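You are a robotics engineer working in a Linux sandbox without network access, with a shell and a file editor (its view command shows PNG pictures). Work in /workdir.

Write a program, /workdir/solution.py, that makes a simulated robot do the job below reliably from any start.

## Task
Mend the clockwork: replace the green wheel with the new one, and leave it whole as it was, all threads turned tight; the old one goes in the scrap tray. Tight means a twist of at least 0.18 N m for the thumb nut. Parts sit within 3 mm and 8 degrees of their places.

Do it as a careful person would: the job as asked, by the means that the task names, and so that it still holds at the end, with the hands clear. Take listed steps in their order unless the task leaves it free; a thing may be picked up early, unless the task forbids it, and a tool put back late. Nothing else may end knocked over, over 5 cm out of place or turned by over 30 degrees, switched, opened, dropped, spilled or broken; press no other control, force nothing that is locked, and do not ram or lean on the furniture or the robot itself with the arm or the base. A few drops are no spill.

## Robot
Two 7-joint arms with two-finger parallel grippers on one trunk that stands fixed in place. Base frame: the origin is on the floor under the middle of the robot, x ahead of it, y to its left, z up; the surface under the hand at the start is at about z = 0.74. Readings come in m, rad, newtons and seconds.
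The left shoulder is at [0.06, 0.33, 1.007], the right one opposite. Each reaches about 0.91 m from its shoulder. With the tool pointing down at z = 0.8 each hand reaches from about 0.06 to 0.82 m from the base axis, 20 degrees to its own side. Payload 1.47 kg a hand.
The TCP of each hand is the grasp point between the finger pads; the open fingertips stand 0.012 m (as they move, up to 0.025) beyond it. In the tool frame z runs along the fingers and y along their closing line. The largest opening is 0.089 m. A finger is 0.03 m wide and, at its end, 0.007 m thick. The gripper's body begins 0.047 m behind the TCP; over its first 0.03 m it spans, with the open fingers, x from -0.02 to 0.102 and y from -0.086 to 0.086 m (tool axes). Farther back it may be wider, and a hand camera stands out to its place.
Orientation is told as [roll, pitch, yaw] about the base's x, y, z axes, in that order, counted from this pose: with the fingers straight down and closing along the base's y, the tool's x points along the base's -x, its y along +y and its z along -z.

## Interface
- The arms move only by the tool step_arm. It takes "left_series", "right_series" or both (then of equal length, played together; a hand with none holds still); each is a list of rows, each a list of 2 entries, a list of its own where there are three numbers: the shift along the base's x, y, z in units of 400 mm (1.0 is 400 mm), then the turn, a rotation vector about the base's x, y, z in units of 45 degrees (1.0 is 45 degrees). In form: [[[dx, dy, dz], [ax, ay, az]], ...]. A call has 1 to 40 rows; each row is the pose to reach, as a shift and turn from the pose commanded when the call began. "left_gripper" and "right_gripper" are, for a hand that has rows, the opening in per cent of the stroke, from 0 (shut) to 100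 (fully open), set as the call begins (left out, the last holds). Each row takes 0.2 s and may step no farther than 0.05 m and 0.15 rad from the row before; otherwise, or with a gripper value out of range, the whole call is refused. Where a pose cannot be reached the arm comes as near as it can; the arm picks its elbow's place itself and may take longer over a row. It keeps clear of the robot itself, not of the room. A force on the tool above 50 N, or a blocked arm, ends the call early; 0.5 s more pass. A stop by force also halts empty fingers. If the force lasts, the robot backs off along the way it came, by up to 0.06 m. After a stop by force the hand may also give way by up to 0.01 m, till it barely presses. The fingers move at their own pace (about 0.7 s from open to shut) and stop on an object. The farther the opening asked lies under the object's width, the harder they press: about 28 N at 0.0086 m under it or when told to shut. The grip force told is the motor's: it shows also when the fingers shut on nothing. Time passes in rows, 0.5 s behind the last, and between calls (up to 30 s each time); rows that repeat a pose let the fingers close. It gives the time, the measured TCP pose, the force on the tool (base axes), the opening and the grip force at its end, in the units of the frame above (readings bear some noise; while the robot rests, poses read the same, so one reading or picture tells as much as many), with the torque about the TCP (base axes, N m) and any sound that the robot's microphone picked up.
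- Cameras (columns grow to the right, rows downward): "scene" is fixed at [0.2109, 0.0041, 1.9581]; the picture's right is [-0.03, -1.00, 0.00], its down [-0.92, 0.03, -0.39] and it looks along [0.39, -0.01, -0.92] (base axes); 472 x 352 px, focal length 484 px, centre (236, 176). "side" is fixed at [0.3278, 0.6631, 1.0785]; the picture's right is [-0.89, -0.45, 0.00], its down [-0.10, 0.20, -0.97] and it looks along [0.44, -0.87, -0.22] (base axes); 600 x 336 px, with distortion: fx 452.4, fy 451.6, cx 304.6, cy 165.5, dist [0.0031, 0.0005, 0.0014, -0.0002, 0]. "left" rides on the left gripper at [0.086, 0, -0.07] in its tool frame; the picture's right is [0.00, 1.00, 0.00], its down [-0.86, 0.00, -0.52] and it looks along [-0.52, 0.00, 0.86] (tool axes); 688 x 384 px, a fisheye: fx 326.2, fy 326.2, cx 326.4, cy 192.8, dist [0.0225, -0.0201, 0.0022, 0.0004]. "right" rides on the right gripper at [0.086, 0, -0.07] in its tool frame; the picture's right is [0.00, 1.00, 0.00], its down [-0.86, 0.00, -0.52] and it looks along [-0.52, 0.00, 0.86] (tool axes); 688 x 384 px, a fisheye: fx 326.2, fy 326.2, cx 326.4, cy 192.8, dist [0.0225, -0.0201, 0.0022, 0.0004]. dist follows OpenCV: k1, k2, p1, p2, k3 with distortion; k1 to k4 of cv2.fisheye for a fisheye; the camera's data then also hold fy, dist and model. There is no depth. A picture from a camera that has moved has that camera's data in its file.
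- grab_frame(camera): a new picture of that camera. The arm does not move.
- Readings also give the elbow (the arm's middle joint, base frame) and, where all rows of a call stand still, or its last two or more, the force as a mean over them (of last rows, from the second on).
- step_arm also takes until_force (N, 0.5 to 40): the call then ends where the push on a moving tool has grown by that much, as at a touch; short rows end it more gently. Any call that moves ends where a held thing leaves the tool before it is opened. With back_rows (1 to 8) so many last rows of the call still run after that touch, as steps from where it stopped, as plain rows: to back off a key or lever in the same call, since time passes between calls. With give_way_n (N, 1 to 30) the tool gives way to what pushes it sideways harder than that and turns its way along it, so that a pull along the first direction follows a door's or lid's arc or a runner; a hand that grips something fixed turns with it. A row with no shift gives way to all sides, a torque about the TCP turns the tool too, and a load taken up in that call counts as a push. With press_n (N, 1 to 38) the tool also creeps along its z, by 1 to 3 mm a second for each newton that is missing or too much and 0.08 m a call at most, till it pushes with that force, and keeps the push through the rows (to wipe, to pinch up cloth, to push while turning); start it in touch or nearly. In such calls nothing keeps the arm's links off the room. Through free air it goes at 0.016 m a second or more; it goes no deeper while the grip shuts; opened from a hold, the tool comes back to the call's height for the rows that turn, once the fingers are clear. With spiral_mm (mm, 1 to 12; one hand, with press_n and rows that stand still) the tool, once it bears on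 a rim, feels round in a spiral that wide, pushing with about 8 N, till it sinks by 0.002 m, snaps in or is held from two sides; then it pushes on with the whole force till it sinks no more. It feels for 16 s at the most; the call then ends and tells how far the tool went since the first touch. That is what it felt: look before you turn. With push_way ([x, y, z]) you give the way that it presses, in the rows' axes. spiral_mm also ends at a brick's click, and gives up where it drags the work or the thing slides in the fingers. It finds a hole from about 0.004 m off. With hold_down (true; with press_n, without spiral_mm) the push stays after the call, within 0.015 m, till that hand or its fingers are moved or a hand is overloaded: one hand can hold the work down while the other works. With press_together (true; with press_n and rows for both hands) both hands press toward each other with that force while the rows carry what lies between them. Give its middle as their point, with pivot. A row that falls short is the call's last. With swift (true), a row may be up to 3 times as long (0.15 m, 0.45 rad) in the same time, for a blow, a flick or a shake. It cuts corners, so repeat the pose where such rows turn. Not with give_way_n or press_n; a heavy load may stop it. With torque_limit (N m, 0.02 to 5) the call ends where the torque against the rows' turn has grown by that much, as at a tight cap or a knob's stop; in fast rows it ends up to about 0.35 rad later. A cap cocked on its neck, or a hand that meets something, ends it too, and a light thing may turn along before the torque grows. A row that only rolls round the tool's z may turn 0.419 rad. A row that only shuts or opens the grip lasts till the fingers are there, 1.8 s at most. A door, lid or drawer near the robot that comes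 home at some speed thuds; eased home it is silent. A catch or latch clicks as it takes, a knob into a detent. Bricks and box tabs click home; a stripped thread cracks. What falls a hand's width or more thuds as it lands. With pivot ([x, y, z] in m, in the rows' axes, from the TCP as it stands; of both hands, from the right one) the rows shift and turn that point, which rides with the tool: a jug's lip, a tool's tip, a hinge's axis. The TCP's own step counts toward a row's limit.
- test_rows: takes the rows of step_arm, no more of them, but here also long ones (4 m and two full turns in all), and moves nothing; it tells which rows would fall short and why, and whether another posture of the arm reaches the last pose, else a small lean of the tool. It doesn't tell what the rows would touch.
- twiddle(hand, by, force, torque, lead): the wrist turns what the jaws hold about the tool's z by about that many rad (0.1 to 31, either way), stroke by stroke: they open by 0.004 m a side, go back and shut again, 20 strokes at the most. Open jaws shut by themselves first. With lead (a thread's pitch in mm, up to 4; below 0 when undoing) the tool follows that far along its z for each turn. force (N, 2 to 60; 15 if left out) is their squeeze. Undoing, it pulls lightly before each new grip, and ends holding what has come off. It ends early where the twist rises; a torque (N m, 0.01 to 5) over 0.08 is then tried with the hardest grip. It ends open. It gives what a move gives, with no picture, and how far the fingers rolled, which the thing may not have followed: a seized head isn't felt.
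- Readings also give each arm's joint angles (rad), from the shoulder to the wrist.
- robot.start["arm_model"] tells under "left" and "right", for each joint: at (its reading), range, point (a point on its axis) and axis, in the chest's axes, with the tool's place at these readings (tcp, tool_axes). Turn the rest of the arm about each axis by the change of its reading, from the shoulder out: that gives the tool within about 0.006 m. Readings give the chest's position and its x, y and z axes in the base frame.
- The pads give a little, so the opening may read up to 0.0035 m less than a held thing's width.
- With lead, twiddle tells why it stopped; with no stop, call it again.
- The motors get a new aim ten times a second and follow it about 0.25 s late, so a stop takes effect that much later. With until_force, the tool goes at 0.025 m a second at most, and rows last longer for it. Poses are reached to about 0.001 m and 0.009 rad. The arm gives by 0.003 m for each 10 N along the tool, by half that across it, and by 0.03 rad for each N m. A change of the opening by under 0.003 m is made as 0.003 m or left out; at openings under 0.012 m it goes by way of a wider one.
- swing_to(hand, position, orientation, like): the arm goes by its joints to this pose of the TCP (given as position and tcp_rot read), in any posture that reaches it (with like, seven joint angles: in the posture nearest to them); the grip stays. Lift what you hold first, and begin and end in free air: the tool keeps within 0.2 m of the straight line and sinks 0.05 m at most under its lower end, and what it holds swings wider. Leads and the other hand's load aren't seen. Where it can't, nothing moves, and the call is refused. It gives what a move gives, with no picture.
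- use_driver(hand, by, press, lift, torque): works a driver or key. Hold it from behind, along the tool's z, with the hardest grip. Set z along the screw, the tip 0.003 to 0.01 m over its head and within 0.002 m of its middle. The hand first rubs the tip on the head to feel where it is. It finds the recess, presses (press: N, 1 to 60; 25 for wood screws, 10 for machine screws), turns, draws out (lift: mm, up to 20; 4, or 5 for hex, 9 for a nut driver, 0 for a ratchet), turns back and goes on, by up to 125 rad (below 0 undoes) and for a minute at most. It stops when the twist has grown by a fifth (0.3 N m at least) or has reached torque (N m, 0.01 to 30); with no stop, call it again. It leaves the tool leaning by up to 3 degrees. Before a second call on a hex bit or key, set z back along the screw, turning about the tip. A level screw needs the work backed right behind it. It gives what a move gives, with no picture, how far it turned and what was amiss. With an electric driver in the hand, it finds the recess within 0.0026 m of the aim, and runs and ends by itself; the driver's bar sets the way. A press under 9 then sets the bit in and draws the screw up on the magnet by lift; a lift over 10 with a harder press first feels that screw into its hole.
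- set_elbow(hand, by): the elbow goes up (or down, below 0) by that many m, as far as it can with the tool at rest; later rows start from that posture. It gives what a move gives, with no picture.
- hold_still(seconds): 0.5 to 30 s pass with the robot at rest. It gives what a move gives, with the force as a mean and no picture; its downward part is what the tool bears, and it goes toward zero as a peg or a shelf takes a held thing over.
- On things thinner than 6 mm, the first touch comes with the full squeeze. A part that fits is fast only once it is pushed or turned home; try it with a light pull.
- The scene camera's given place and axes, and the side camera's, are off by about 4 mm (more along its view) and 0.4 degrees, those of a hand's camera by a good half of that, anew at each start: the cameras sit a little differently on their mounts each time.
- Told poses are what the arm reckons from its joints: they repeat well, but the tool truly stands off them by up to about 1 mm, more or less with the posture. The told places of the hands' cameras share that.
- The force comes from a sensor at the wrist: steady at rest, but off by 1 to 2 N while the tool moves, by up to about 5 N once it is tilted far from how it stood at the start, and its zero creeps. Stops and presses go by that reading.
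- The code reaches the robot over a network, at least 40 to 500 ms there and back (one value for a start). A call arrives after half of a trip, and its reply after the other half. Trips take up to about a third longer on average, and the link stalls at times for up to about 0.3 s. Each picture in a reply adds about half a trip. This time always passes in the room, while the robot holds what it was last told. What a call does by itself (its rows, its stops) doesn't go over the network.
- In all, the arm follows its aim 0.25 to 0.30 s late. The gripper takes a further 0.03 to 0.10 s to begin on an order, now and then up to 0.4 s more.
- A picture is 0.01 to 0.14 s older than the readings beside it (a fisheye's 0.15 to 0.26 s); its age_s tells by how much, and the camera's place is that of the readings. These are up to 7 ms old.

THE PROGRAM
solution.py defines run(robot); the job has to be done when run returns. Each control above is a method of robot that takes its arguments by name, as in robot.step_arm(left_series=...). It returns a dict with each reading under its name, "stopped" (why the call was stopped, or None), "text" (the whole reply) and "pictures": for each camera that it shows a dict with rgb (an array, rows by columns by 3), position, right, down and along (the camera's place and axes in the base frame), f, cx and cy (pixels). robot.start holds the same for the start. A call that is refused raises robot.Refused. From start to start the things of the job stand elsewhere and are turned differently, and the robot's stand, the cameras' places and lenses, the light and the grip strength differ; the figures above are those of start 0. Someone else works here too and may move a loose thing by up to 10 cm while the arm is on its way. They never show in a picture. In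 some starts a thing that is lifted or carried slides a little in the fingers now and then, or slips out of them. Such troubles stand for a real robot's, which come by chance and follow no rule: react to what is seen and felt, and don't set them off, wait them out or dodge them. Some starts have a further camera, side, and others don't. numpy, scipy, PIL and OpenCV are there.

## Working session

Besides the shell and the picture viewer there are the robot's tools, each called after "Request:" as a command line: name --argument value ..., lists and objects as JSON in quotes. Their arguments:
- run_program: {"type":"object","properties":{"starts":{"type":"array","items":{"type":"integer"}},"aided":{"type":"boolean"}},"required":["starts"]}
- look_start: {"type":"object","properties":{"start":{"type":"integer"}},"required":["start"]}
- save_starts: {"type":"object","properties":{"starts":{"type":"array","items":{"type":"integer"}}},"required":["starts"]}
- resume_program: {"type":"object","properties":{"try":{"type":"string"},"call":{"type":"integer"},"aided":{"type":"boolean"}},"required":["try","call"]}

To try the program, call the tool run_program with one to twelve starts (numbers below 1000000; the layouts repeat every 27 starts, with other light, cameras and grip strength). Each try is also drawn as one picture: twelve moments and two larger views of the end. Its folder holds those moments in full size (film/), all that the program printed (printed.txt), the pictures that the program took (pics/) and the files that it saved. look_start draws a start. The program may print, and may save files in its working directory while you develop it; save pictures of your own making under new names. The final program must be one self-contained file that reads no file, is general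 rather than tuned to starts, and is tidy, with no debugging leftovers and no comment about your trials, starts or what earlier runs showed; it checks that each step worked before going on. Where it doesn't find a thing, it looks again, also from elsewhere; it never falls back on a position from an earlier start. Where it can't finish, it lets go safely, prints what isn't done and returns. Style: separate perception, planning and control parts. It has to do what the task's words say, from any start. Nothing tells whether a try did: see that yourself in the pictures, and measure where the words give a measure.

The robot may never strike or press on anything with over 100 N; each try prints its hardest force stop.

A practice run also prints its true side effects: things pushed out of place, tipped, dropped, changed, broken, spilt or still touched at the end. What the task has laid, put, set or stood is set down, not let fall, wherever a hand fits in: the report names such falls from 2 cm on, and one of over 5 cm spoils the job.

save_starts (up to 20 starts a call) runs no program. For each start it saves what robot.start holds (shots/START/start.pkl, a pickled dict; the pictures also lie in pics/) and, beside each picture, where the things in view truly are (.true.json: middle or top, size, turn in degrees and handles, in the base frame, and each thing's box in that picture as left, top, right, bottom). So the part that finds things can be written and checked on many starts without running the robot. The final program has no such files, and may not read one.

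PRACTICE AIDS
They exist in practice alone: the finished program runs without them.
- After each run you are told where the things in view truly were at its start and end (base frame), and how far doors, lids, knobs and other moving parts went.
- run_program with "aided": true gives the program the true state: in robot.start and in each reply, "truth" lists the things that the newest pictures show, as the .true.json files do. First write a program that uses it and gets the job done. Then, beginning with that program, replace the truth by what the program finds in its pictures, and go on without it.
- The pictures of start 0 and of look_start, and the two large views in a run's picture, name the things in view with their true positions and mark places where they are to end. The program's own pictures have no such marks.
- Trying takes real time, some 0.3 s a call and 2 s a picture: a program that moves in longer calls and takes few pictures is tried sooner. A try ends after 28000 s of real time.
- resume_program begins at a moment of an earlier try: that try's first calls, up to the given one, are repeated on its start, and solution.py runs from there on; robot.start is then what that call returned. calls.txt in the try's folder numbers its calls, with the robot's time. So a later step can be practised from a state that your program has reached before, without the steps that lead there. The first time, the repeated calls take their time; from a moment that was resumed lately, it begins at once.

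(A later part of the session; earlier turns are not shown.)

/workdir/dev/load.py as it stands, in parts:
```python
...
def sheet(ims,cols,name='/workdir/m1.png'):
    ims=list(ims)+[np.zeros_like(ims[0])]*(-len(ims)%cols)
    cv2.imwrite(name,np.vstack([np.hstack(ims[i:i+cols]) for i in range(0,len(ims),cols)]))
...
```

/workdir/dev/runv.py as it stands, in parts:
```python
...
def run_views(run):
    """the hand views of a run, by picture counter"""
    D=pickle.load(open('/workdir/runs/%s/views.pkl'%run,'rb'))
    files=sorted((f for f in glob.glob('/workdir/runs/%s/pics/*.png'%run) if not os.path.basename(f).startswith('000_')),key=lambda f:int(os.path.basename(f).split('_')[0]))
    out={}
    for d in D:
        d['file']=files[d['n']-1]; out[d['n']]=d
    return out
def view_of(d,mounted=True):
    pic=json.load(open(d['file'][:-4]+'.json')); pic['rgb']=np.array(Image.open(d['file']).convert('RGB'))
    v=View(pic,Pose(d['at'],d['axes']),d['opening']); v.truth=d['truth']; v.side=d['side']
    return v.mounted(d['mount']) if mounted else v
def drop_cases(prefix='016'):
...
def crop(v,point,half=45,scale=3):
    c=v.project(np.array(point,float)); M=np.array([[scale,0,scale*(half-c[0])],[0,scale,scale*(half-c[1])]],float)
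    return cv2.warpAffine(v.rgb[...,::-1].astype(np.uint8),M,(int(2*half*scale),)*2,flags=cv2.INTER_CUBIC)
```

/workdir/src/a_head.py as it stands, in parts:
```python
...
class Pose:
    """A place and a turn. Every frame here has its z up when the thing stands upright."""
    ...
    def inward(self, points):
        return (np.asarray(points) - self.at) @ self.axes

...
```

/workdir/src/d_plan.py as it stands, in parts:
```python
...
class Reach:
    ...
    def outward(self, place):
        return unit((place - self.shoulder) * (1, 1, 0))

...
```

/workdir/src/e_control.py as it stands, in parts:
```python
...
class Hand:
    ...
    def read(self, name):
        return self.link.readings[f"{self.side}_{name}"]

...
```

```bash
cd /workdir; cat src/f_job.py
```

```text
# ======================================================================== the job

class Job:
    """Takes the clock apart down to the green wheel and builds it up again, checking every step."""
    TIGHT = 0.3
    PLACES_TO_SEARCH = ((-0.08, 0.17), (-0.12, -0.08), (0.03, 0.3), (-0.12, 0.34), (0.03, -0.22), (0.0, 0.0), (0.12, 0.15))

    def __init__(self, robot):
        self.link = Link(robot)
        self.hands = [Hand(self.link, side) for side in ("left", "right")]
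        self.parts = list_parts()
        self.clock = None
        self.tray = None
        self.clutter = None

    def steps(self):
        left_nut, right_nut, bridge, steel, green, new = self.parts
        steps = [("find the clock", self.prepare, ()), ("find the new wheel", self.search, (new,))]
        steps += [(f"take off the {part.name}", self.lay_aside, (part,)) for part in (left_nut, right_nut, bridge, steel)]
        steps += [("put the green wheel in the scrap tray", self.scrap, (green,))]
        steps += [(f"fit the {part.name}", self.install, (part,)) for part in (new, steel, bridge, left_nut, right_nut)]
        return steps + [("see that the green wheel is still in the scrap tray", self.scrap, (green,))]

    def run(self):
        steps = self.steps()
        while steps and self.attempt(*steps[0]):
            steps.pop(0)
        for hand in self.hands:
            self.attempt(f"clear the {hand.side} hand", hand.retire, ())
        print("Not done: " + "; ".join(step[0] for step in steps) + "." if steps else "The clockwork is mended.")

    def attempt(self, label, step, arguments):
        for _ in range(4):
            try:
                step(*arguments)
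                return True
            except Mishap as mishap:
                print(f"Could not {label} yet: {mishap}.")
                self.recover()
        return False

    def recover(self):
        """Empties the hands safely and lifts them clear."""
        for hand in self.hands:
            for action in (self.unload, self.lift_clear):
                try:
                    action(hand)
                except Mishap as mishap:
                    print(f"While making safe: {mishap}.")

    def unload(self, hand):
        part = hand.load
        if part is None:
            return
        if part.seated:
            hand.open_for(part.shape)
        else:
            self.lift_clear(hand)
            self.park(hand, [hand])

    def lift_clear(self, hand):
        z = CARRY_HEIGHT + 0.055
        if hand.load is None and hand.read("gripper_force") > 5 and hand.read("opening") > 0.003:
            hand.glide(opening=hand.read("opening") + FINGER_ROOM / 2)
        if hand.pose.at[2] < z - 0.005:
            hand.feel_to(z, 10)

    # ---------------------------------------------------------------- choosing hands

    def use(self, hand):
        for other in self.hands:
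            if other is not hand:
                other.retire()
        return hand

    def nearest_hand(self, place):
        return max(self.hands, key=lambda hand: hand.reach.slack_over(place))

    def hand_for(self, source, goal):
        """A hand that reaches both places, or else the one nearest to the goal."""
        def slack(hand):
            return min(hand.reach.slack_over(place) for place in (source, goal))
        hand = max(self.hands, key=slack)
        return hand if slack(hand) > ENOUGH_SLACK else self.nearest_hand(goal)

    def others(self, part):
        return obstacles(self.clock, [other for other in self.parts if other is not part])

    # ---------------------------------------------------------------- looking

    def prepare(self):
        for hand in self.hands:
            hand.unwind()
        self.clock = self.spot_clock()
        near, far = sorted(self.hands, key=lambda hand: -hand.reach.slack_over(self.clock.at))
        views = self.circle_clock(near)
        rough = find_clock(views[0], self.clock.at, 0.04, self.clock.yaw + np.radians(np.arange(-9, 9.1, 1.5)), 0.002)
        self.clock = self.measure_clock(near, views, rough or self.clock, 0.004)
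        self.measure_clock(far, self.circle_clock(far), self.clock, 0.001)

    def spot_clock(self):
        def views():
            yield View(self.link.picture("scene"))
            for hand in self.hands:
                self.use(hand).travel(hand.reach.vantage(np.array([0.6, hand.sign * 0.1, TABLE]), 0.36, 0.4))
                yield hand.look()

        for view in views():
            clock = find_clock(view, (0.6, 0), 0.4, np.radians(np.arange(-180, 180, 6)), 0.004)
            if clock is not None:
                return clock
        raise Mishap("the clock is not in sight")

    def circle_clock(self, hand):
        """Views of the whole clock at four turns of the wrist."""
        hand.mount, views = np.zeros(6), []
        for swing in (0.4, 1.9, 3.4, 4.9):
            post = hand.reach.drawn_in(Pose.level(self.clock.at + 0.16 * UP, hand.sign * swing))
            self.use(hand).travel(post, opening=Hand.STROKE)
            views.append(hand.look())
        return views

    def measure_clock(self, hand, views, rough, doubt):
        """Finds where the clock stands for this hand, and how the hand's camera is mounted."""
        fit = calibrate(views, rough, doubt)
        if fit.support < 0.55:
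            raise Mishap("the clock's edges do not match")
        hand.mount, hand.clock = fit.mount, fit.pose
        return fit.pose

    def seat_in(self, view, hand, part):
        """The part's seat as this view shows it; for a round part, turned so that the fingers close across the bridge."""
        fit = fit_clock(view, hand.clock)
        if fit.support < 0.45:
            raise Mishap("the clock is not where it was")
        return self.seat_of(hand, part, fit.pose)

    def seat_of(self, hand, part, clock=None):
        clock = clock or hand.clock
        seat = clock @ part.seat
        return facing(part.shape, seat, clock.yaw + hand.sign * np.pi / 2)

    def overviews(self, first):
        """Views from high over a place, then over the rest of the work area, then all again from another side."""
        places = [self.clock.outward((x, y, 0)) for x, y in self.PLACES_TO_SEARCH]
        for swing in (0.5, 2.0):
            for place in ([] if first is None else [first.at]) + places:
                hand = self.use(self.nearest_hand(place))
                hand.travel(hand.reach.vantage(place, 0.3, swing), opening=Hand.STROKE)
                yield hand.look(), place

    def recognise(self, view, part, centre, half):
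        """The loose part's pose in this view, or None."""
        floors = [TABLE, TABLE + STAND_TOP, TABLE + Clock.plate_top]
        found = (find_round if part.shape.round else find_bridge)(view, part.shape, centre, half, floors)
        twins = [other.pose.at for other in self.parts if other is not part and other.shape is part.shape and not other.seated]
        found = [pose for pose in found if all(gap(pose.at, twin) > 0.012 for twin in twins)]
        return min(found, key=lambda pose: gap(pose.at, centre), default=None)

    def search(self, part):
        for view, place in self.overviews(part.pose):
            pose = self.recognise(view, part, place, 0.2)
            if pose is not None:
                part.pose = pose
                return
        raise Mishap(f"the {part.name} is not in sight")

    def search_tray(self):
        """Finds the tray and gives the view that shows it."""
        first = self.tray or find_tray(View(self.link.picture("scene")), self.clock.at, 0.35)
        for view, place in self.overviews(first):
            tray = find_tray(view, place, 0.2)
            if tray is not None:
                self.tray = tray
                return view
        raise Mishap("the scrap tray is not in sight")

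    def survey_table(self, hand):
        centre = self.clock.outward((-0.14, 0, 0))
        self.use(hand).travel(hand.reach.vantage(centre, 0.32, 0.25), opening=Hand.STROKE)
        self.clutter = Clutter(hand.look(), centre)

    def parking_for(self, part, near, hands):
        return plan_parking(part.shape, near, self.clock, [hand.reach for hand in hands], self.clutter, self.others(part))

    def check_load(self, hand):
        """Measures how the part sits in the fingers, and gives the view."""
        view = hand.look()
        fit = fit_held(view, hand.load.shape, hand.pose @ hand.gripped)
        if fit.support > 0.45:
            hand.held = hand.pose.inverse() @ fit.pose
        return view

    # ---------------------------------------------------------------- taking and setting down

    def close_on(self, hand, part, pose, yaw):
        """Comes down round a part from above it and grips it."""
        grip = grip_for(part.shape, pose, yaw)
        hand.settle(grip.at_height(hand.pose.at[2]))
        if hand.feel_to(grip.at[2], 4) and hand.pose.at[2] > grip.at[2] + 0.0015:
            raise Mishap(f"the fingers met something over the {part.name}")
        hand.settle(grip)
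        hand.shut_on(part)
        hand.held = hand.gripped = grip.inverse() @ facing(part.shape, pose, yaw)

    def take_loose(self, hand, part):
        """Picks a part up from where it stands; says no where it turns out to lie beyond this hand."""
        for _ in range(4):
            expected = part.pose
            if hand.reach.slack_over(expected.at) < ENOUGH_SLACK and hand is not self.nearest_hand(expected.at):
                return False
            grip = plan_grip(hand.reach, part.shape, expected, self.others(part))
            self.use(hand).travel(hand.reach.drawn_in(grip.shifted(0.06 * UP)), opening=part.shape.width + FINGER_ROOM)
            part.pose = self.recognise(hand.look(), part, expected.at, 0.12)
            if part.pose is None:
                part.pose = expected
                self.search(part)
                continue
            turned = 0 if part.shape.round else wrap(part.pose.yaw - expected.yaw)
            if np.linalg.norm(part.pose.at - expected.at) < 0.008 and abs(turned) < 0.1:
                self.close_on(hand, part, part.pose, grip.yaw + turned)
                hand.load = part
                hand.feel_to(hand.pose.at[2] + 0.03, 10)
                return True
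        raise Mishap(f"the {part.name} is never where it was seen")

    def take_off(self, hand, part):
        """Takes a part off its seat in the clock."""
        shape, yaw = part.shape, hand.clock.yaw + hand.sign * np.pi / 2
        above = grip_for(shape, self.seat_of(hand, part), yaw).shifted(0.05 * UP)
        self.use(hand).travel(above, opening=shape.width + FINGER_ROOM * 0.75)
        view = hand.look()
        seat = self.seat_in(view, hand, part)
        rise = rise_on_pin(view, shape, seat) or 0.0
        part.pose = seat.shifted(rise * UP if rise > 0.002 else 0)
        try:
            self.close_on(hand, part, part.pose, yaw)
        except Mishap:
            part.seated = hand.read("opening") > shape.width + FINGER_ROOM * 0.6
            raise
        if shape is Nut:
            self.unscrew(hand, part, part.pose.at[2] - seat.at[2])
        hand.load = part
        if hand.feel_to(seat.at[2] - hand.held.at[2] + shape.travel + 0.007, 10):
            raise Mishap(f"the {part.name} is caught")
        part.seated = False

    def set_down(self, hand, pose):
        """Stands the load on the table or in the tray, lets go, and sees that it stands."""
        part = hand.load
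        if part.shape.round and pose.tilt < 0.01:
            pose = Pose.level(pose.at, plan_grip(hand.reach, part.shape, pose, self.others(part)).yaw)
        goal = pose @ hand.held.inverse()
        hand.travel(hand.reach.drawn_in(goal.at_height(max(hand.carrying_height(), goal.at[2] + 0.02))))
        self.check_load(hand)
        goal = pose @ hand.held.inverse()
        hand.move(goal.at_height(goal.at[2] + 0.045))
        landed = hand.feel_to(goal.at[2] + 0.006, 3) or hand.feel_to(goal.at[2] - 0.005, 2, stride=0.0015)
        if not landed or hand.pose.at[2] > goal.at[2] + 0.005:
            self.clutter.forbid(pose.at)
            raise Mishap(f"the {part.name} found no footing")
        part.pose = facing(part.shape, (hand.pose @ hand.held).at_height(pose.at[2]), 0)
        hand.open_for(part.shape)
        hand.move(hand.reach.drawn_in(hand.pose.shifted(0.06 * UP)), stride=0.015, rest=2)
        return hand.look()

    def park(self, hand, hands):
        """Stands the load on a free spot that all of these hands reach."""
        part = hand.load
        view = self.set_down(hand, self.parking_for(part, hand.pose.at, hands))
        seen = self.recognise(view, part, part.pose.at, 0.06)
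        if seen is None:
            raise Mishap(f"the {part.name} does not stand where it was set down")
        part.pose = seen

    def fetch(self, part, goal):
        """Gets a part into a hand that reaches the goal, by way of the table where no hand reaches both."""
        for _ in range(3):
            source = (self.clock @ part.seat).at if part.seated else part.pose.at
            hand = self.hand_for(source, goal)
            nearest = self.nearest_hand(source)
            first = hand if hand.reach.slack_over(source) > ENOUGH_SLACK else nearest
            if first is not hand:
                self.survey_table(first)
            if part.seated:
                self.take_off(first, part)
            elif not self.take_loose(first, part):
                continue
            if first is hand:
                return hand
            self.park(first, self.hands)
        raise Mishap(f"the {part.name} stays out of reach")

    # ---------------------------------------------------------------- the steps

    def lay_aside(self, part):
        if not part.seated:
            self.search(part)
            if part.pose.at[2] < TABLE + part.shape.height + 0.005:
                return
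        source = (self.clock @ part.seat).at if part.seated else part.pose.at
        self.survey_table(self.nearest_hand(source))
        hand = self.fetch(part, source)
        self.park(hand, [hand])

    def scrap(self, part):
        view = self.search_tray()
        if not part.seated and green_in(view, self.tray):
            return
        hand = self.fetch(part, self.tray.at)
        yaw = hand.sign * np.pi / 2
        for _ in range(3):
            expected, pose = self.tray, plan_scrapping(hand.reach, self.tray, part.shape, yaw)
            hand.travel(hand.reach.drawn_in(Pose.level(pose.at, yaw).at_height(hand.carrying_height())))
            self.tray = find_tray(hand.look(), expected.at, 0.12)
            if self.tray is None:
                raise Mishap("the scrap tray is not where it was")
            if gap(self.tray.at, expected.at) < 0.015:
                break
        view = self.set_down(hand, plan_scrapping(hand.reach, self.tray, part.shape, yaw))
        if not green_in(view, self.tray):
            raise Mishap("the green wheel does not show in the tray")

    def install(self, part):
        if not part.seated:
            hand = self.fetch(part, (self.clock @ part.seat).at)
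            self.thread_on(hand, part)
        else:
            hand = self.use(self.nearest_hand((self.clock @ part.seat).at))
        if part.shape is Nut:
            self.screw_down(hand, part)
        self.check_seated(hand, part)

    def check_seated(self, hand, part):
        seat = self.seat_of(hand, part)
        hand.travel(grip_for(part.shape, seat, hand.clock.yaw + hand.sign * np.pi / 2).shifted(0.05 * UP))
        view = hand.look()
        rise = rise_on_pin(view, part.shape, self.seat_in(view, hand, part))
        if rise is None or rise > 0.002:
            self.take_off(hand, part)
            raise Mishap(f"the {part.name} is not down on its seat")

    def thread_on(self, hand, part):
        """Lowers the load over its pin or studs as far as it goes, and lets go."""
        shape = part.shape
        entry = shape.travel * UP
        goal = self.seat_of(hand, part) @ hand.held.inverse()
        hand.travel(goal.shifted(entry + 0.007 * UP))
        for offset in search_pattern(0.0009):
            view = self.check_load(hand)
            if (hand.held.tilt > 0.12):
                raise Mishap(f"the {part.name} has tipped in the fingers")
            goal = (self.seat_in(view, hand, part) @ hand.held.inverse()).shifted(offset)
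            hand.settle(goal.shifted(entry + 0.0025 * UP))
            top = goal.at[2] + shape.travel
            hand.feel_to(top - 0.0035, 2, stride=0.001)
            if hand.pose.at[2] < top - 0.002:
                break
            hand.glide((top + 0.003 - hand.pose.at[2]) * UP, rest=2)
        else:
            raise Mishap(f"the {part.name} does not go over its pin")
        part.seated = True
        if shape is Nut:
            hand.load = None
            hand.feel_to(goal.at[2] + Nut.thread - 0.002, 2, stride=0.001)
            return
        self.ease_home(hand, goal, 0.08 if shape.round else 0.004)
        hand.open_for(shape)
        hand.feel_to(hand.pose.at[2] + 0.02, 5)

    def ease_home(self, hand, goal, play):
        """Slides a threaded part down, working it to and fro where teeth or pins hold it up."""
        nudges = ring((0, 0, 0), 0.0006, 6, ANY_CHANGE).at[[0, 3, 1, 4, 2, 5]]
        for k, nudge in enumerate(nudges):
            if hand.pose.at[2] < goal.at[2] + 0.007 or not hand.feel_to(goal.at[2] + 0.006, 3, stride=0.003):
                hand.feel_to(goal.at[2] - 0.003, 3, stride=0.001)
            if hand.pose.at[2] < goal.at[2] + 0.0018:
                return
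            hand.settle(goal.nudged([*nudge, 0, 0, play * (-1) ** k]).at_height(hand.pose.at[2] + 0.0015))

    def regrip_wound_back(self, hand, part, way):
        """Lets go of a nut, rolls the wrist back against the way of turning, and grips again."""
        hand.open_for(part.shape)
        hand.roll(hand.room_to_roll(-way))
        hand.shut_on(part)

    def unscrew(self, hand, part, risen):
        while risen < Nut.thread + 0.003:
            angle = hand.room_to_roll(1)
            lead = Nut.pitch * angle / (2 * np.pi)
            hand.roll(angle, lead)
            risen += lead
            if risen > Nut.thread - 0.0005:
                before = hand.mean_force()
                hand.glide(0.0015 * UP)
                if before[2] - hand.mean_force()[2] < 1.8:
                    return
                hand.glide(-0.0015 * UP)
            self.regrip_wound_back(hand, part, 1)
        raise Mishap(f"the {part.name} does not come off")

    def screw_down(self, hand, part):
        """Runs a nut down its thread and tightens it."""
        seat = self.seat_of(hand, part)
        lowest = grip_for(Nut, seat, 0).at[2] - 0.002
        if not hand.holds(Nut):
            yaw = hand.clock.yaw + hand.sign * np.pi / 2
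            hand.travel(grip_for(Nut, seat, yaw).shifted(0.05 * UP), opening=Nut.width + FINGER_ROOM * 0.75)
            view = hand.look()
            seat = self.seat_in(view, hand, part)
            self.close_on(hand, part, seat.shifted((rise_on_pin(view, Nut, seat) or 0.0) * UP), yaw)
        for _ in range(10):
            angle = hand.room_to_roll(-1)
            if hand.roll(angle, Nut.pitch * angle / (2 * np.pi), torque_limit=0.1) or hand.pose.at[2] < lowest:
                break
            self.regrip_wound_back(hand, part, -1)
        hand.open_for(Nut)
        hand.roll(hand.swing_toward(hand.sign * np.pi))
        if not any(hand.twist_tight(self.TIGHT) for _ in range(3)):
            raise Mishap(f"the {part.name} does not get tight")
        hand.feel_to(hand.pose.at[2] + 0.02, 5)


def run(robot):
    Job(robot).run()
```

```bash
cd /workdir; cat dev/solid.py dev/runv.py dev/log.py dev/load.py t14.py
```

```text
BRASS, GREEN, STEEL, BLUE = range(4)

def soft_box(*over):
    """Signed distance from how far points stand out beyond each pair of a solid's faces."""
    return np.sqrt(sum(np.maximum(d, 0) ** 2 for d in over)) + np.minimum(functools.reduce(np.maximum, over), 0)
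import functools
def join(edges): return Edges(*(np.vstack(f) for f in zip(*(e.fields() for e in edges))))

@dataclass(frozen=True)
class Drum:
    radius: float
    top: float
    bottom: float
    material: int = BRASS
    window: float = -1.0
    def distance(self, points):
        r, z = np.hypot(points[..., 0], points[..., 1]), points[..., 2]
        return soft_box(np.maximum(r - self.radius, self.window - r), np.maximum(z - self.top, self.bottom - z))
    def creases(self):
        return join([ring((0, 0, z), r, round(12 + 1200 * r), ANY_CHANGE) for r in (self.radius, self.window) if r > 0 for z in (self.top, self.bottom)])
    def outline(self, eye):
        aside = np.hypot(*eye[:2])
        count = int((self.top - self.bottom) * 500 * aside / np.linalg.norm(eye))
        if count < 3: return []
        angles = np.arctan2(eye[1], eye[0]) + np.array([1, -1]) * np.arccos(min(self.radius / aside, 1))
        out = np.repeat(np.c_[np.cos(angles), np.sin(angles), [0, 0]], count, 0)
        z = np.tile(np.linspace(self.top - 0.001, self.bottom + 0.001, count), 2)
        return [Edges(self.radius * out + z[:, None] * UP, UP, out, ANY_CHANGE)]
    def core(self):
        r = (self.radius + self.window) / 2 if self.window > 0 else 0.7 * self.radius
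        levels = np.linspace(self.top, self.bottom, 2 + round((self.top - self.bottom) / 0.005))[1:-1]
        return np.vstack([ring((0, 0, z), r, round(1000 * r), ANY_CHANGE).at for z in levels])

class Solid:
    def __init__(self, pieces, holes, middle):
        self.pieces, self.middle = pieces, np.array(middle)
        self.creases = join([piece.creases for piece in pieces] + holes)
        buried = sum(piece.distance(self.creases.at) < 1e-4 for piece in pieces) > 1
        self.creases = self.creases[~buried]
        self.core = np.vstack([piece.core for piece in pieces])
        self.material = np.concatenate([[piece.material] * len(piece.core) for piece in pieces])
        self.height=-min(p.bottom for p in pieces)
    def distance(self, points):
        return np.min([piece.distance(points) for piece in self.pieces], axis=0)
    def edges(self, eye):
        edges = join([self.creases] + [e for piece in self.pieces for e in piece.outline(eye)])
        rays = edges.at[:, None] + unit(eye - edges.at)[:, None] * np.r_[0.0008, 0.002, np.arange(0.004, 0.04, 0.003)][:, None]
        return edges[self.distance(rays).min(1) > -0.0002]

def bores(r,h): return [ring((0,0,z),r,12,BRIGHTER) for z in (0,-h)]
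def mk(knurl=0.010,collar=0.007,rk=0.0126): return Solid([Drum(rk,0,-knurl),Drum(collar,-knurl,-0.015)],bores(0.003,0.015),(0,0,-knurl/2))
def wheel(radius,disc,m,teeth=-0.0002,pin=0.0066): return Solid([Drum(0.007,0,-disc,m),Drum(radius+teeth,-disc,-disc-0.004,m,radius-0.0048),Drum(pin,-disc-0.004,-0.041,STEEL)],bores(0.0026,0.041),(0,0,-disc-0.002))
NUT=mk(); BR=wheel(0.026,0.017,BRASS); GR=wheel(0.026,0.017,GREEN); ST=wheel(0.023,0.011,STEEL)

def directions(count, low=-1.0):
    z = 1 - (np.arange(count) + 0.5) / count * (1 - low)
    angle = np.arange(count) * np.pi * (3 - np.sqrt(5))
    return np.c_[np.sqrt(1 - z ** 2) * np.cos(angle), np.sqrt(1 - z ** 2) * np.sin(angle), z]

def leaning(axis):
    """The shortest turn that takes the upright to that axis."""
    return turn(unit(np.cross(UP, axis) + (1e-9, 0, 0)) * np.arccos(np.clip(axis[2], -1, 1)))

def ramp(x,a,b): return np.clip((x-a)/(b-a),0,1)
def wood_colour(views,clock):
    tops=[TopView(v,clock.at,0.22,TABLE,0.006) for v in views]
    return np.median(np.vstack([t.rgb[t.seen]/t.level for t in tops]),axis=0)

class Sight:
    def __init__(self, view, wood, floor=0.02, sigma=1.3):
        self.view = view
        light = np.log(cv2.GaussianBlur(view.rgb, (0, 0), 0.8) / (wood * view.level) + 0.06).astype(np.float32)
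        bluer, greener = light[..., 2] - light[..., :2].mean(2), light[..., 1] - light[..., 0]
        self.materials = np.stack([ramp(-bluer, 0.15, 0.45) * ramp(greener, -0.55, -0.4), ramp(greener, 0.25, 0.5),
                                   ramp(bluer, 0, 0.2) * ramp(greener, 0.45, 0.3), ramp(bluer, 0.5, 0.8)])
        layers = np.dstack([np.log(view.rgb + 0.25 * view.level), 0.7 * np.clip(bluer, -0.6, 0.6)])
        dy, dx = np.gradient(cv2.GaussianBlur(layers, (0, 0), sigma), axis=(0, 1))
        energy = (dx ** 2 + dy ** 2).sum(2)
        self.field = ((dx + 1j * dy) ** 2).sum(2) / (energy + 3 * floor ** 2)
        self.field = self.field.astype(np.complex64)
        self.busy = energy / (energy + 3 * floor ** 2)

    def match(self, shape, pose, shifts):
        """Sums and counts of how well the edges and the materials agree with the picture, for the pose at each of these shifts."""
        view = self.view
        edges = shape.edges(pose.inward(view.camera.at))
        middle = pose.outward(shape.middle)
        points = pose.outward(np.vstack([edges.at, shape.core]))
        pixels = view.project(points) @ (1, 1j)
        n = len(edges.at)
        along = (view.project(points[:n] + 1e-4 * edges.along @ pose.axes.T) @ (1, 1j) - pixels[:n])
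        centres = view.project(middle + shifts) @ (1, 1j)
        scales = np.linalg.norm(middle - view.camera.at) / np.linalg.norm(middle + shifts - view.camera.at, axis=1)
        spots = (centres[:, None] + 0.5 + 0.5j).astype(np.complex64) + scales[:, None].astype(np.float32) * (pixels - view.project(middle) @ (1, 1j)).astype(np.complex64)
        cells = spots.imag.astype(np.int32) * view.rgb.shape[1] + spots.real.astype(np.int32)
        edge = -(self.field.take(cells[:, :n], mode="clip") @ (along.conj() / np.abs(along)).astype(np.complex64) ** 2).real / n
        stuff = self.materials.take(cells[:, n:] + (shape.material * self.field.size).astype(np.int32), mode="clip").mean(1)
        return edge, stuff

def agreement(sights, shape, pose, shifts=np.zeros((1,3))):
    return np.mean([s.match(shape, pose, shifts) for s in sights], axis=0)

def witnesses(sights, shape, place):
    probes = place + 0.8 * shape.pieces[-2].radius * np.vstack([np.eye(3), -np.eye(3)])
    return [s for s in sights if s.view.shows(probes).mean() > 0.7]

def promise(sights, shape, places):
    """How much each place looks like the middle of a thing of that material in all pictures."""
    votes = []
    for s in sights:
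        size = max(p.radius for p in shape.pieces) / 2 / s.view.pixel_size(places.mean(0))
        blob = cv2.GaussianBlur(s.materials[shape.material[0]] * s.busy, (0, 0), size)
        columns, rows = np.round(s.view.project(places)).astype(int).T
        seen = s.view.shows(places)
        votes.append(np.where(seen, blob[rows * seen, columns * seen], np.nan))
    count = np.isfinite(votes).sum(0)
    return np.where(count >= 2, np.exp(np.nansum(np.log(np.array(votes) + 0.01), 0) / np.maximum(count, 1)) * np.minimum(count, 3) / 3, 0)
SH={'left thumb nut':NUT,'right thumb nut':NUT,'steel wheel':ST,'green wheel':GR,'new wheel':BR}
exec(open('/workdir/dev/load.py').read())
import os,re
from PIL import Image
def run_views(run):
    """the hand views of a run, by picture counter"""
    D=pickle.load(open('/workdir/runs/%s/views.pkl'%run,'rb'))
    files=sorted((f for f in glob.glob('/workdir/runs/%s/pics/*.png'%run) if not os.path.basename(f).startswith('000_')),key=lambda f:int(os.path.basename(f).split('_')[0]))
    out={}
    for d in D:
        d['file']=files[d['n']-1]; out[d['n']]=d
    return out
def view_of(d,mounted=True):
    pic=json.load(open(d['file'][:-4]+'.json')); pic['rgb']=np.array(Image.open(d['file']).convert('RGB'))
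    v=View(pic,Pose(d['at'],d['axes']),d['opening']); v.truth=d['truth']; v.side=d['side']
    return v.mounted(d['mount']) if mounted else v
def drop_cases(prefix='016'):
    out=[]
    for f in sorted(glob.glob('/workdir/runs/%s_start*/notes.pkl'%prefix)):
        run=f.split('/')[-2]; V=run_views(run)
        for name,n0,place in pickle.load(open(f,'rb')):
            ds=[V[n] for n in range(n0,n0+4)]
            tn={'left thumb nut':'thumb nut','right thumb nut':'thumb nut','bridge':'clock bridge'}.get(name,name)
            ts=[t for d in ds for t in d['truth'] if t['name']==tn]
            if tn=='thumb nut' and name.startswith('left'): ts=[t for t in ts if t['centre'][2]<0.815 or abs(t['centre'][1]-place[1])<0.04]
            t=min(ts,key=lambda t:gap(t['centre'],place),default=None)
            out.append(dict(run=run,name=name,ds=ds,place=place,t=t,clock=Pose(*ds[0]['clock'])))
    return out
def crop(v,point,half=45,scale=3):
    c=v.project(np.array(point,float)); M=np.array([[scale,0,scale*(half-c[0])],[0,scale,scale*(half-c[1])]],float)
    return cv2.warpAffine(v.rgb[...,::-1].astype(np.uint8),M,(int(2*half*scale),)*2,flags=cv2.INTER_CUBIC)


# ---- development logging
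import pickle as _pk, time as _time
np.set_printoptions(precision=2, suppress=True, linewidth=200)
class _D: truth=[]; views=[]; job=None; depth=0; n=0; calls=0
def _t(): return _D.job.link.readings.get('t',0)
def _log(*a): print('%6.1f #%d'%(_t(),_D.calls),*a)
_pic=Link.picture
def _picture(self,camera):
    r=self.robot.grab_frame(camera=camera); _D.truth=r.get('truth') or []; _D.n+=1; _D.calls+=1
    return r['pictures'][camera]
Link.picture=_picture
_call=Link.call
def _call2(self,control,**a):
    _D.calls+=1; s=_call(self,control,**a)
    ex={k:v for k,v in self.readings.items() if 'sound' in k or 'heard' in k or 'microphone' in k}
    if ex: _log('   SOUND',ex)
    if s and 'as much as was asked' not in s and 'torque grew' not in s: _log('   stop:',control,s[:160])
    return s
Link.call=_call2
_look=Hand.look
def _look2(self):
    v=_look(self); _D.views.append(dict(n=_D.n,t=_t(),side=self.side,at=v.hand.at,axes=v.hand.axes,opening=v.opening,mount=self.mount,truth=_D.truth,load=self.load and self.load.name,held=self.held and (self.held.at,self.held.axes),clock=self.clock and (self.clock.at,self.clock.axes)))
    _pk.dump(_D.views,open('views.pkl','wb')); return v
Hand.look=_look2
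_N={'left thumb nut':'thumb nut','right thumb nut':'thumb nut','bridge':'clock bridge'}
def _true(name,at):
    ts=[t for t in _D.truth if t['name']==_N.get(name,name)]
    if not ts: return ''
    t=min(ts,key=lambda t:gap(t['centre'],at)); return 'T%s y%d tilt%d'%(t['centre'],t['yaw'],t['tilt'])
def _wrap(owner,name,fn):
    f=getattr(owner,name) if owner else globals()[name]
    def g(*a,**k):
        r=f(*a,**k); fn(r,*a,**k); return r
    setattr(owner,name,g) if owner else globals().__setitem__(name,g)
_rv=lambda p:Rotation.from_matrix(p.axes).as_rotvec()*1e3
_wrap(None,'calibrate',lambda r,*a:_log('  calib',r.pose.at*1e3,'%.4f q%.2f'%(r.pose.yaw,r.support),r.mount*1e3))
_wrap(None,'fit_clock',lambda r,v,g:_log('  v%d clock'%_D.n,(r.pose.at-g.at)*1e3,'%.1f q%.2f n%d'%(1e3*wrap(r.pose.yaw-g.yaw),r.support,r.count)))
def _held(r,v,shape,g):
    h=v.hand.inverse()@r.pose; d=g.inverse()@r.pose
    _log('  v%d held'%_D.n,h.at*1e3,'d',d.at*1e3,_rv(d),'tilt%.3f q%.2f n%d'%(h.tilt,r.support,r.count),*[_true(h_.load.name,r.pose.at) for h_ in _D.job.hands if h_.load])
_wrap(None,'fit_held',_held)
_wrap(Job,'recognise',lambda r,j,v,p,c,h:_log('  v%d see'%_D.n,p.name,r and r.at*1e3,r and '%.3f'%r.yaw,_true(p.name,c)))
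_wrap(None,'find_tray',lambda r,*a:_log('  v%d tray'%_D.n,r and r.at*1e3,_true('scrap tray',(0,0))))
_fe=fit_edges
def _fe2(*a):
    r=_fe(*a); _D.best=max(getattr(_D,'best',0),r.support); return r
fit_edges=_fe2
_rp=rise_on_pin
def rise_on_pin(*a):
    _D.best=0; r=_rp(*a); _log('  v%d rise'%_D.n,r and '%.2f'%(r*1e3),'q%.2f'%_D.best); return r
_wrap(None,'plan_parking',lambda r,s,near,clock,reaches,cl,th:_log('  spot',r.at*1e3,'clutter %.3f'%cl.within(s.radius+0.018)(r.outward(s.outline)).max()))
def _settle(r,h,t): _D.err=(h.pose.at-t.at)*1e3,_rv(Pose((0,0,0),h.pose.axes@t.axes.T)); _D.aim=t
_wrap(Hand,'settle',_settle)
def _feel(r,h,z,force,stride=0.004):
    if r or stride<0.002: _log('  feel',h.side[0],'to %.1f got %.1f'%(z*1e3,h.pose.at[2]*1e3),r,'xy err',(h.pose.at-_D.aim.at)[:2]*1e3 if gap(h.pose.at,_D.aim.at)<0.005 else '',_D.err[1],'F',h.read('wrist_force'),'M',h.read('moment'))
_wrap(Hand,'feel_to',_feel)
_wrap(Job,'unscrew',lambda r,j,h,p,ri:_log('  off at',h.pose.at*1e3))
_wrap(Job,'close_on',lambda r,j,h,p,*a:_log('  grip',h.side,p.name,h.pose.at*1e3,'op',h.read('opening'),'gf',h.read('gripper_force'),'F',h.read('wrist_force')))
_tt=Hand.twist_tight
def _tt2(h,q):
    z=h.pose.at[2]; r=_tt(h,q); _log('  twist',r,'z %.1f'%(z*1e3),h.link.readings.get('fingers rolled'),h.link.readings.get('strokes')); return r
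Hand.twist_tight=_tt2
_att=Job.attempt
def _att2(j,label,step,args):
    _D.job=j; _log('==',label); return _att(j,label,step,args)
Job.attempt=_att2
_run=run
def run(robot):
    _run(robot)
    print(' '*2500+'.')
import sys,glob,pickle,json,numpy as np,cv2
np.set_printoptions(precision=2,suppress=True,linewidth=200)
exec(''.join(open(f).read() for f in sorted(glob.glob('/workdir/src/[a-d]_*.py'))))
def load(f,mount=None):
    d=pickle.load(open('/workdir/runs/'+f+'.pkl','rb'))
    hand=Pose(d['pos'],d['R']@np.diag([-1.,1,-1])) if d['pic'].get('model')=='fisheye' else None
    v=View(d['pic'],hand,d['opening'])
    if mount is not None: v=v.mounted(mount)
    v.truth=d['truth']; v.side=d.get('side'); v.name=f
    return v
def truth(v,name): return [t for t in v.truth or [] if t['name']==name]
def overlay(v,model,pose,scale=3,half=110):
    e=model(pose.inward(v.camera.at)); e=e[v.shows(pose.outward(e.at))]
    im=cv2.resize(v.rgb[...,::-1].astype(np.uint8),None,fx=scale,fy=scale,interpolation=cv2.INTER_CUBIC)
    for p in v.project(pose.outward(e.at)): cv2.circle(im,tuple(((p+.5)*scale).astype(int)),1,(255,255,0),-1)
    if half is None: return im
    c=(v.project(pose.at)*scale).astype(int); h=int(half*scale)
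    im=cv2.copyMakeBorder(im,h,h,h,h,cv2.BORDER_CONSTANT); c=np.clip(c,0,[im.shape[1]-2*h,im.shape[0]-2*h])
    return im[c[1]:c[1]+2*h,c[0]:c[0]+2*h]
def sheet(ims,cols,name='/workdir/m1.png'):
    ims=list(ims)+[np.zeros_like(ims[0])]*(-len(ims)%cols)
    cv2.imwrite(name,np.vstack([np.hstack(ims[i:i+cols]) for i in range(0,len(ims),cols)]))
def shot_truth(s):
    T={}
    for f in glob.glob('/workdir/shots/%d/pics/*.true.json'%s):
        d=json.load(open(f))
        for t in (d if isinstance(d,list) else d.get('things',d)): T[t['name']]=t
    return T
exec(open('/workdir/dev/runv.py').read()); exec(open('/workdir/dev/solid.py').read())
import time
from multiprocessing import Pool
C=drop_cases(); TURNS=[leaning(a) for a in directions(220)]
g=np.arange(-3,4)*0.0022; SHIFTS=np.stack(np.meshgrid(g,g,g),-1).reshape(-1,3)
def work(i):
    c=C[i]; sh=SH[c['name']]; vs=[view_of(d) for d in c['ds']]
    wood=wood_colour(vs,c['clock']); S=[Sight(v,wood) for v in vs]
    place=np.array(c['t']['centre']); S=witnesses(S,sh,place)
    if len(S)<2: return '%d few'%i,None
    t0=time.time()
    sc=np.array([agreement(S,sh,Pose(place,a)@Pose(-sh.middle),SHIFTS) for a in TURNS]); tot=sc[:,0]+0.4*sc[:,1]
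    k,j=np.unravel_index(tot.argmax(),tot.shape); p=Pose(place+SHIFTS[j],TURNS[k])@Pose(-sh.middle)
    far=np.array([a[:,2]@TURNS[k][:,2]<0.8 for a in TURNS]); t1=time.time()
    mid=lambda p:p.outward((0,0,-sh.height/2))
    f=fit_edges([s.view for s in S],sh.edges,p,(0.002,0.002,0.002,0.1,0.1,0),(4,3,2,1.5)); a=agreement(S,sh,f.pose)[:,0]
    s='%d %s %s n%d %.1fs T%d | %.2f+%.2f=%.2f (2nd %.2f) %.0fmm %d | fit q%.2f %.2f+%.2f=%.2f %.1fmm %d'%(i,c['run'][9:],c['name'][:5],len(S),t1-t0,c['t']['tilt'],*sc[k,:,j],tot[k,j],tot[far].max(),1e3*np.linalg.norm(mid(p)-place),np.degrees(p.tilt),f.support,*a,a[0]+0.4*a[1],1e3*np.linalg.norm(mid(f.pose)-place),np.degrees(f.pose.tilt))
    return s,(i,f.pose.at,f.pose.axes)
idx=[i for i,c in enumerate(C) if c['name']!='bridge' and c['t']]
R=[]
with Pool(2) as P:
    for s,r in P.imap(work,idx): print(s,flush=True); R+=[r] if r else []
pickle.dump(R,open('poses.pkl','wb'))
```

```bash
cd /workdir; ls runs | tail -30; cat dev/drops.py; cat > t15.py <<'E'
exec(open('/workdir/dev/runv.py').read())
V=run_views('013_start6')
ims=[]
for n in sorted(V)[:4]:
    v=view_of(V[n]); c=Pose(*V[max(V)]['clock'])
    ims.append(crop(v,c.outward((0.03,0,0.04)),half=160,scale=2.2))
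sheet(ims,2)
E
python3 t15.py
```

```text
012_start0
012_start1
012_start17
012_start8
013_start10
013_start11
013_start12
013_start13
013_start14
013_start15
013_start16
013_start4
013_start6
013_start7
013_start8
013_start9
014_start16
015_start16
016_start18
016_start19
016_start2
016_start20
016_start21
016_start22
016_start23
016_start24
016_start25
016_start26
016_start3
016_start5

def run(robot):
    j=Job(robot); _D.job=j
    print({k:np.round(v,3).tolist() for k,v in robot.start['arm_model']['left'].items() if k in('range','at')})
    j.prepare()
    rng=np.random.default_rng(int(abs(j.clock.at[0]*1e7))%100000)
    j.survey_table(j.hands[0])
    notes=[]
    for part in j.parts:
        try:
            if part.seated:
                hand=j.nearest_hand((j.clock@part.seat).at); j.take_off(hand,part)
            else:
                j.search(part); hand=j.nearest_hand(part.pose.at); j.take_loose(hand,part)
                hand.travel(hand.reach.drawn_in(Pose.level(j.clock.outward((rng.uniform(-.08,0.02),rng.uniform(0,.12),0)),hand.sign*1.57).at_height(hand.carrying_height())))
            far=rng.random()<(0.6 if part.name=='bridge' else 0.4)
            hand.load=None
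            hand.move(hand.pose.at_height(max(hand.pose.at[2],0.848+0.012*(part.shape.height>0.03))))
            d=np.array([-rng.uniform(0.09,0.13) if far else -rng.uniform(0.002,0.045),rng.uniform(-.02,.02),0])
            rv=np.array([rng.uniform(-.3,.3),rng.uniform(-.3,.3),rng.uniform(-.3,.3)])*(1 if far else 0.3)
            hand.glide(d+0.01*far*UP,rv)
            hand.glide(opening=part.shape.width+0.012)
            place=hand.pose.at.copy()
        except Mishap as m:
            print('mishap',part.name,m); place=(j.clock@part.seat).at; hand=j.nearest_hand(place)
            hand.load=None; hand.glide(opening=hand.read('opening')+0.01)
        try:
            hand.feel_to(0.9,10)
            n0=_D.n+1
            for swing in (0.4,1.9,3.4,4.9):
                hand.travel(hand.reach.drawn_in(Pose.level([*place[:2],TABLE+0.15],hand.sign*swing)),opening=Hand.STROKE); hand.look()
            notes.append((part.name,n0,place)); _pk.dump(notes,open('notes.pkl','wb'))
            print('DROP',part.name,n0,place*1e3,_true(part.name,place))
        except Mishap as m: print('mishap2',m)
    hand=j.hands[0]; j.use(hand)
    spot=j.clock.outward((-0.14,0.0,0.14))
    for lean in (0.96,):
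        out=hand.reach.outward(spot); yaw=np.arctan2(out[1],out[0])+np.pi
        hand.travel(Pose.level(spot,yaw))
        r=robot.test_rows(left_series=[[[0,0,0],(lean*np.cross(out,UP)/(np.pi/4)).tolist()],[[0,0,-0.1/0.4],(lean*np.cross(out,UP)/(np.pi/4)).tolist()]])
        print('TEST',{k:v for k,v in r.items() if k not in('truth','pictures')})
        try:
            hand.move(Pose(spot-0.03*UP,turn(lean*np.cross(out,UP))@turn(yaw*UP)),rest=2); print('TILT',hand.pose.tilt,hand.read('joint angles'),hand.read('elbow'),hand.read('wrist_force'))
        except Mishap as m: print('TILTFAIL',m,hand.pose.tilt,hand.read('joint angles'))
    print(' '*2500+'.')
```

View /workdir/m1.png

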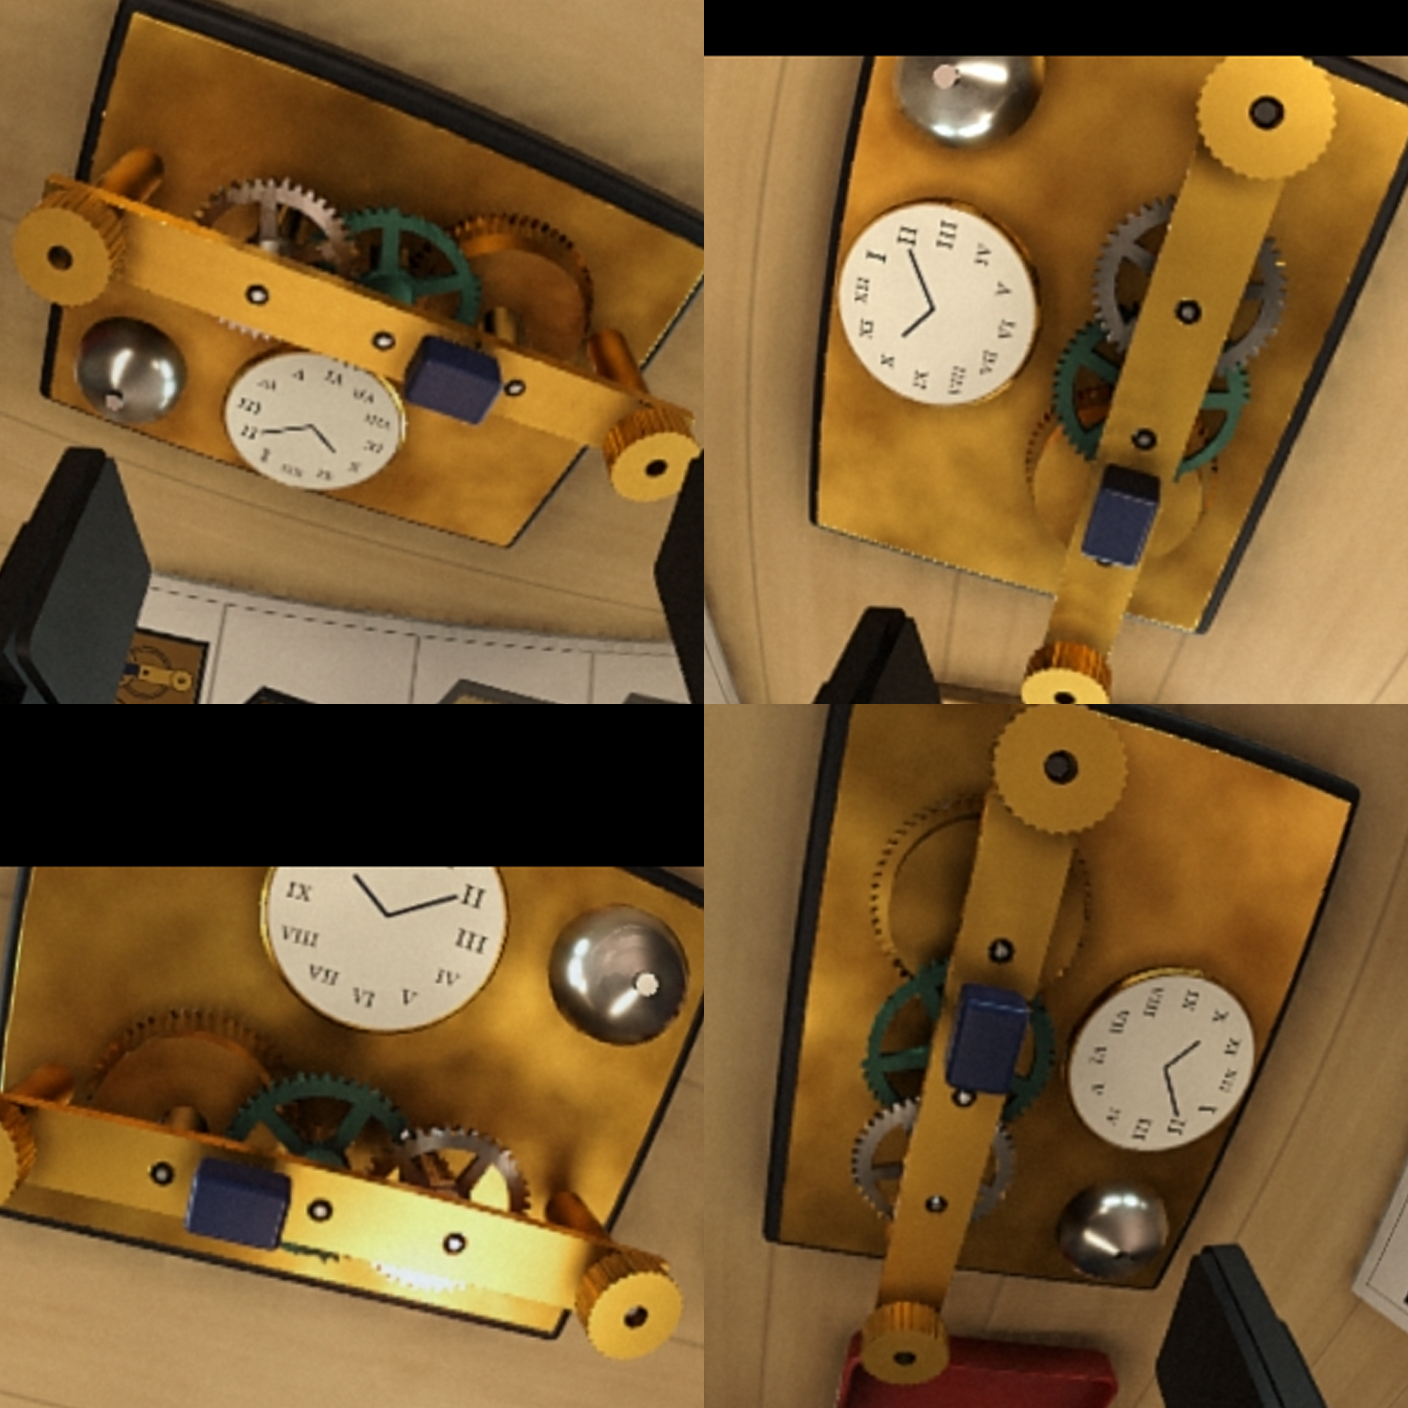

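```bash
cd /workdir; cp -r src src_old; cat > t16.py <<'E'
exec(open('/workdir/dev/runv.py').read()); exec(open('/workdir/dev/solid.py').read())
C=drop_cases()
for i,c in enumerate(C):
    t=c['t']; print(i,c['run'][9:],c['name'][:5],t and (np.round(c['clock'].inward(t['centre'])*1e3),t['tilt'],t['size']))
E
python3 t16.py
```

```text
0 18 left  (array([-103.,   75.,   13.]), 90, [0.026, 0.026, 0.015])
1 18 right (array([  -6., -120.,   13.]), 90, [0.026, 0.026, 0.015])
2 18 steel (array([-194., -120.,   16.]), 60, [0.046, 0.046, 0.041])
3 18 green (array([-140.,  -16.,   19.]), 47, [0.052, 0.052, 0.041])
4 18 new w (array([-16., 266.,  19.]), 48, [0.052, 0.052, 0.041])
5 2 left  None
6 2 right None
7 2 steel (array([-20., -53.,  46.]), 0, [0.046, 0.046, 0.041])
8 2 green (array([-134.,  -20.,   19.]), 48, [0.052, 0.052, 0.041])
9 2 new w (array([-199.,  137.,   20.]), 139, [0.052, 0.052, 0.041])
10 20 left  None
11 20 right None
12 20 bridg None
13 20 steel None
14 20 green None
15 20 new w None
16 21 left  (array([-27., 192.,  13.]), 90, [0.026, 0.026, 0.015])
17 21 right (array([ -1., -81.,  86.]), 0, [0.026, 0.026, 0.015])
18 21 bridg (array([-84.,  -2.,  57.]), 18, [0.188, 0.02, 0.018])
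19 21 steel (array([-47., -32.,  47.]), 1, [0.046, 0.046, 0.041])
20 21 green (array([-39.,   1.,  46.]), 0, [0.052, 0.052, 0.041])
21 21 new w (array([-21., 222.,  31.]), 48, [0.052, 0.052, 0.041])
22 22 left  (array([-62., 136.,   7.]), 180, [0.026, 0.026, 0.015])
23 22 right (array([ -34., -128.,    7.]), 180, [0.026, 0.026, 0.015])
24 22 bridg (array([-39.,  -7.,  35.]), 103, [0.188, 0.02, 0.018])
25 22 steel (array([ -9., -51.,  42.]), 60, [0.046, 0.046, 0.041])
26 22 green (array([ -87., -115.,   20.]), 138, [0.052, 0.052, 0.041])
27 22 new w (array([-206.,   66.,   19.]), 48, [0.052, 0.052, 0.041])
28 23 left  None
29 23 right None
30 23 bridg (array([-124.,   23.,    9.]), 0, [0.188, 0.02, 0.018])
31 23 steel (array([-18., -52.,  42.]), 60, [0.046, 0.046, 0.041])
32 23 green None
33 24 left  None
34 24 right None
35 24 bridg None
36 24 steel None
37 24 green None
38 24 new w None
39 25 left  (array([-26.,  67.,  40.]), 137, [0.026, 0.026, 0.015])
40 25 right (array([-90., -72.,   7.]), 180, [0.026, 0.026, 0.015])
41 25 bridg (array([-98., -22.,   9.]), 0, [0.188, 0.02, 0.018])
42 25 steel (array([-104.,  -26.,   18.]), 50, [0.046, 0.046, 0.041])
43 25 green (array([-86.,  43.,  20.]), 139, [0.052, 0.052, 0.041])
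44 25 new w (array([141., 123.,  19.]), 47, [0.052, 0.052, 0.041])
45 3 left  None
46 3 right None
47 3 steel None
48 3 green None
49 3 new w None
50 5 left  (array([-0., 82., 86.]), 0, [0.026, 0.026, 0.015])
51 5 right (array([ -0., -80.,  86.]), 0, [0.026, 0.026, 0.015])
52 5 bridg (array([-0.,  1., 77.]), 0, [0.188, 0.02, 0.018])
53 5 steel (array([ -0., -33.,  46.]), 0, [0.046, 0.046, 0.041])
54 5 green (array([-0.,  1., 46.]), 0, [0.052, 0.052, 0.041])
55 5 new w (array([-93., -38.,  19.]), 47, [0.052, 0.052, 0.041])
```

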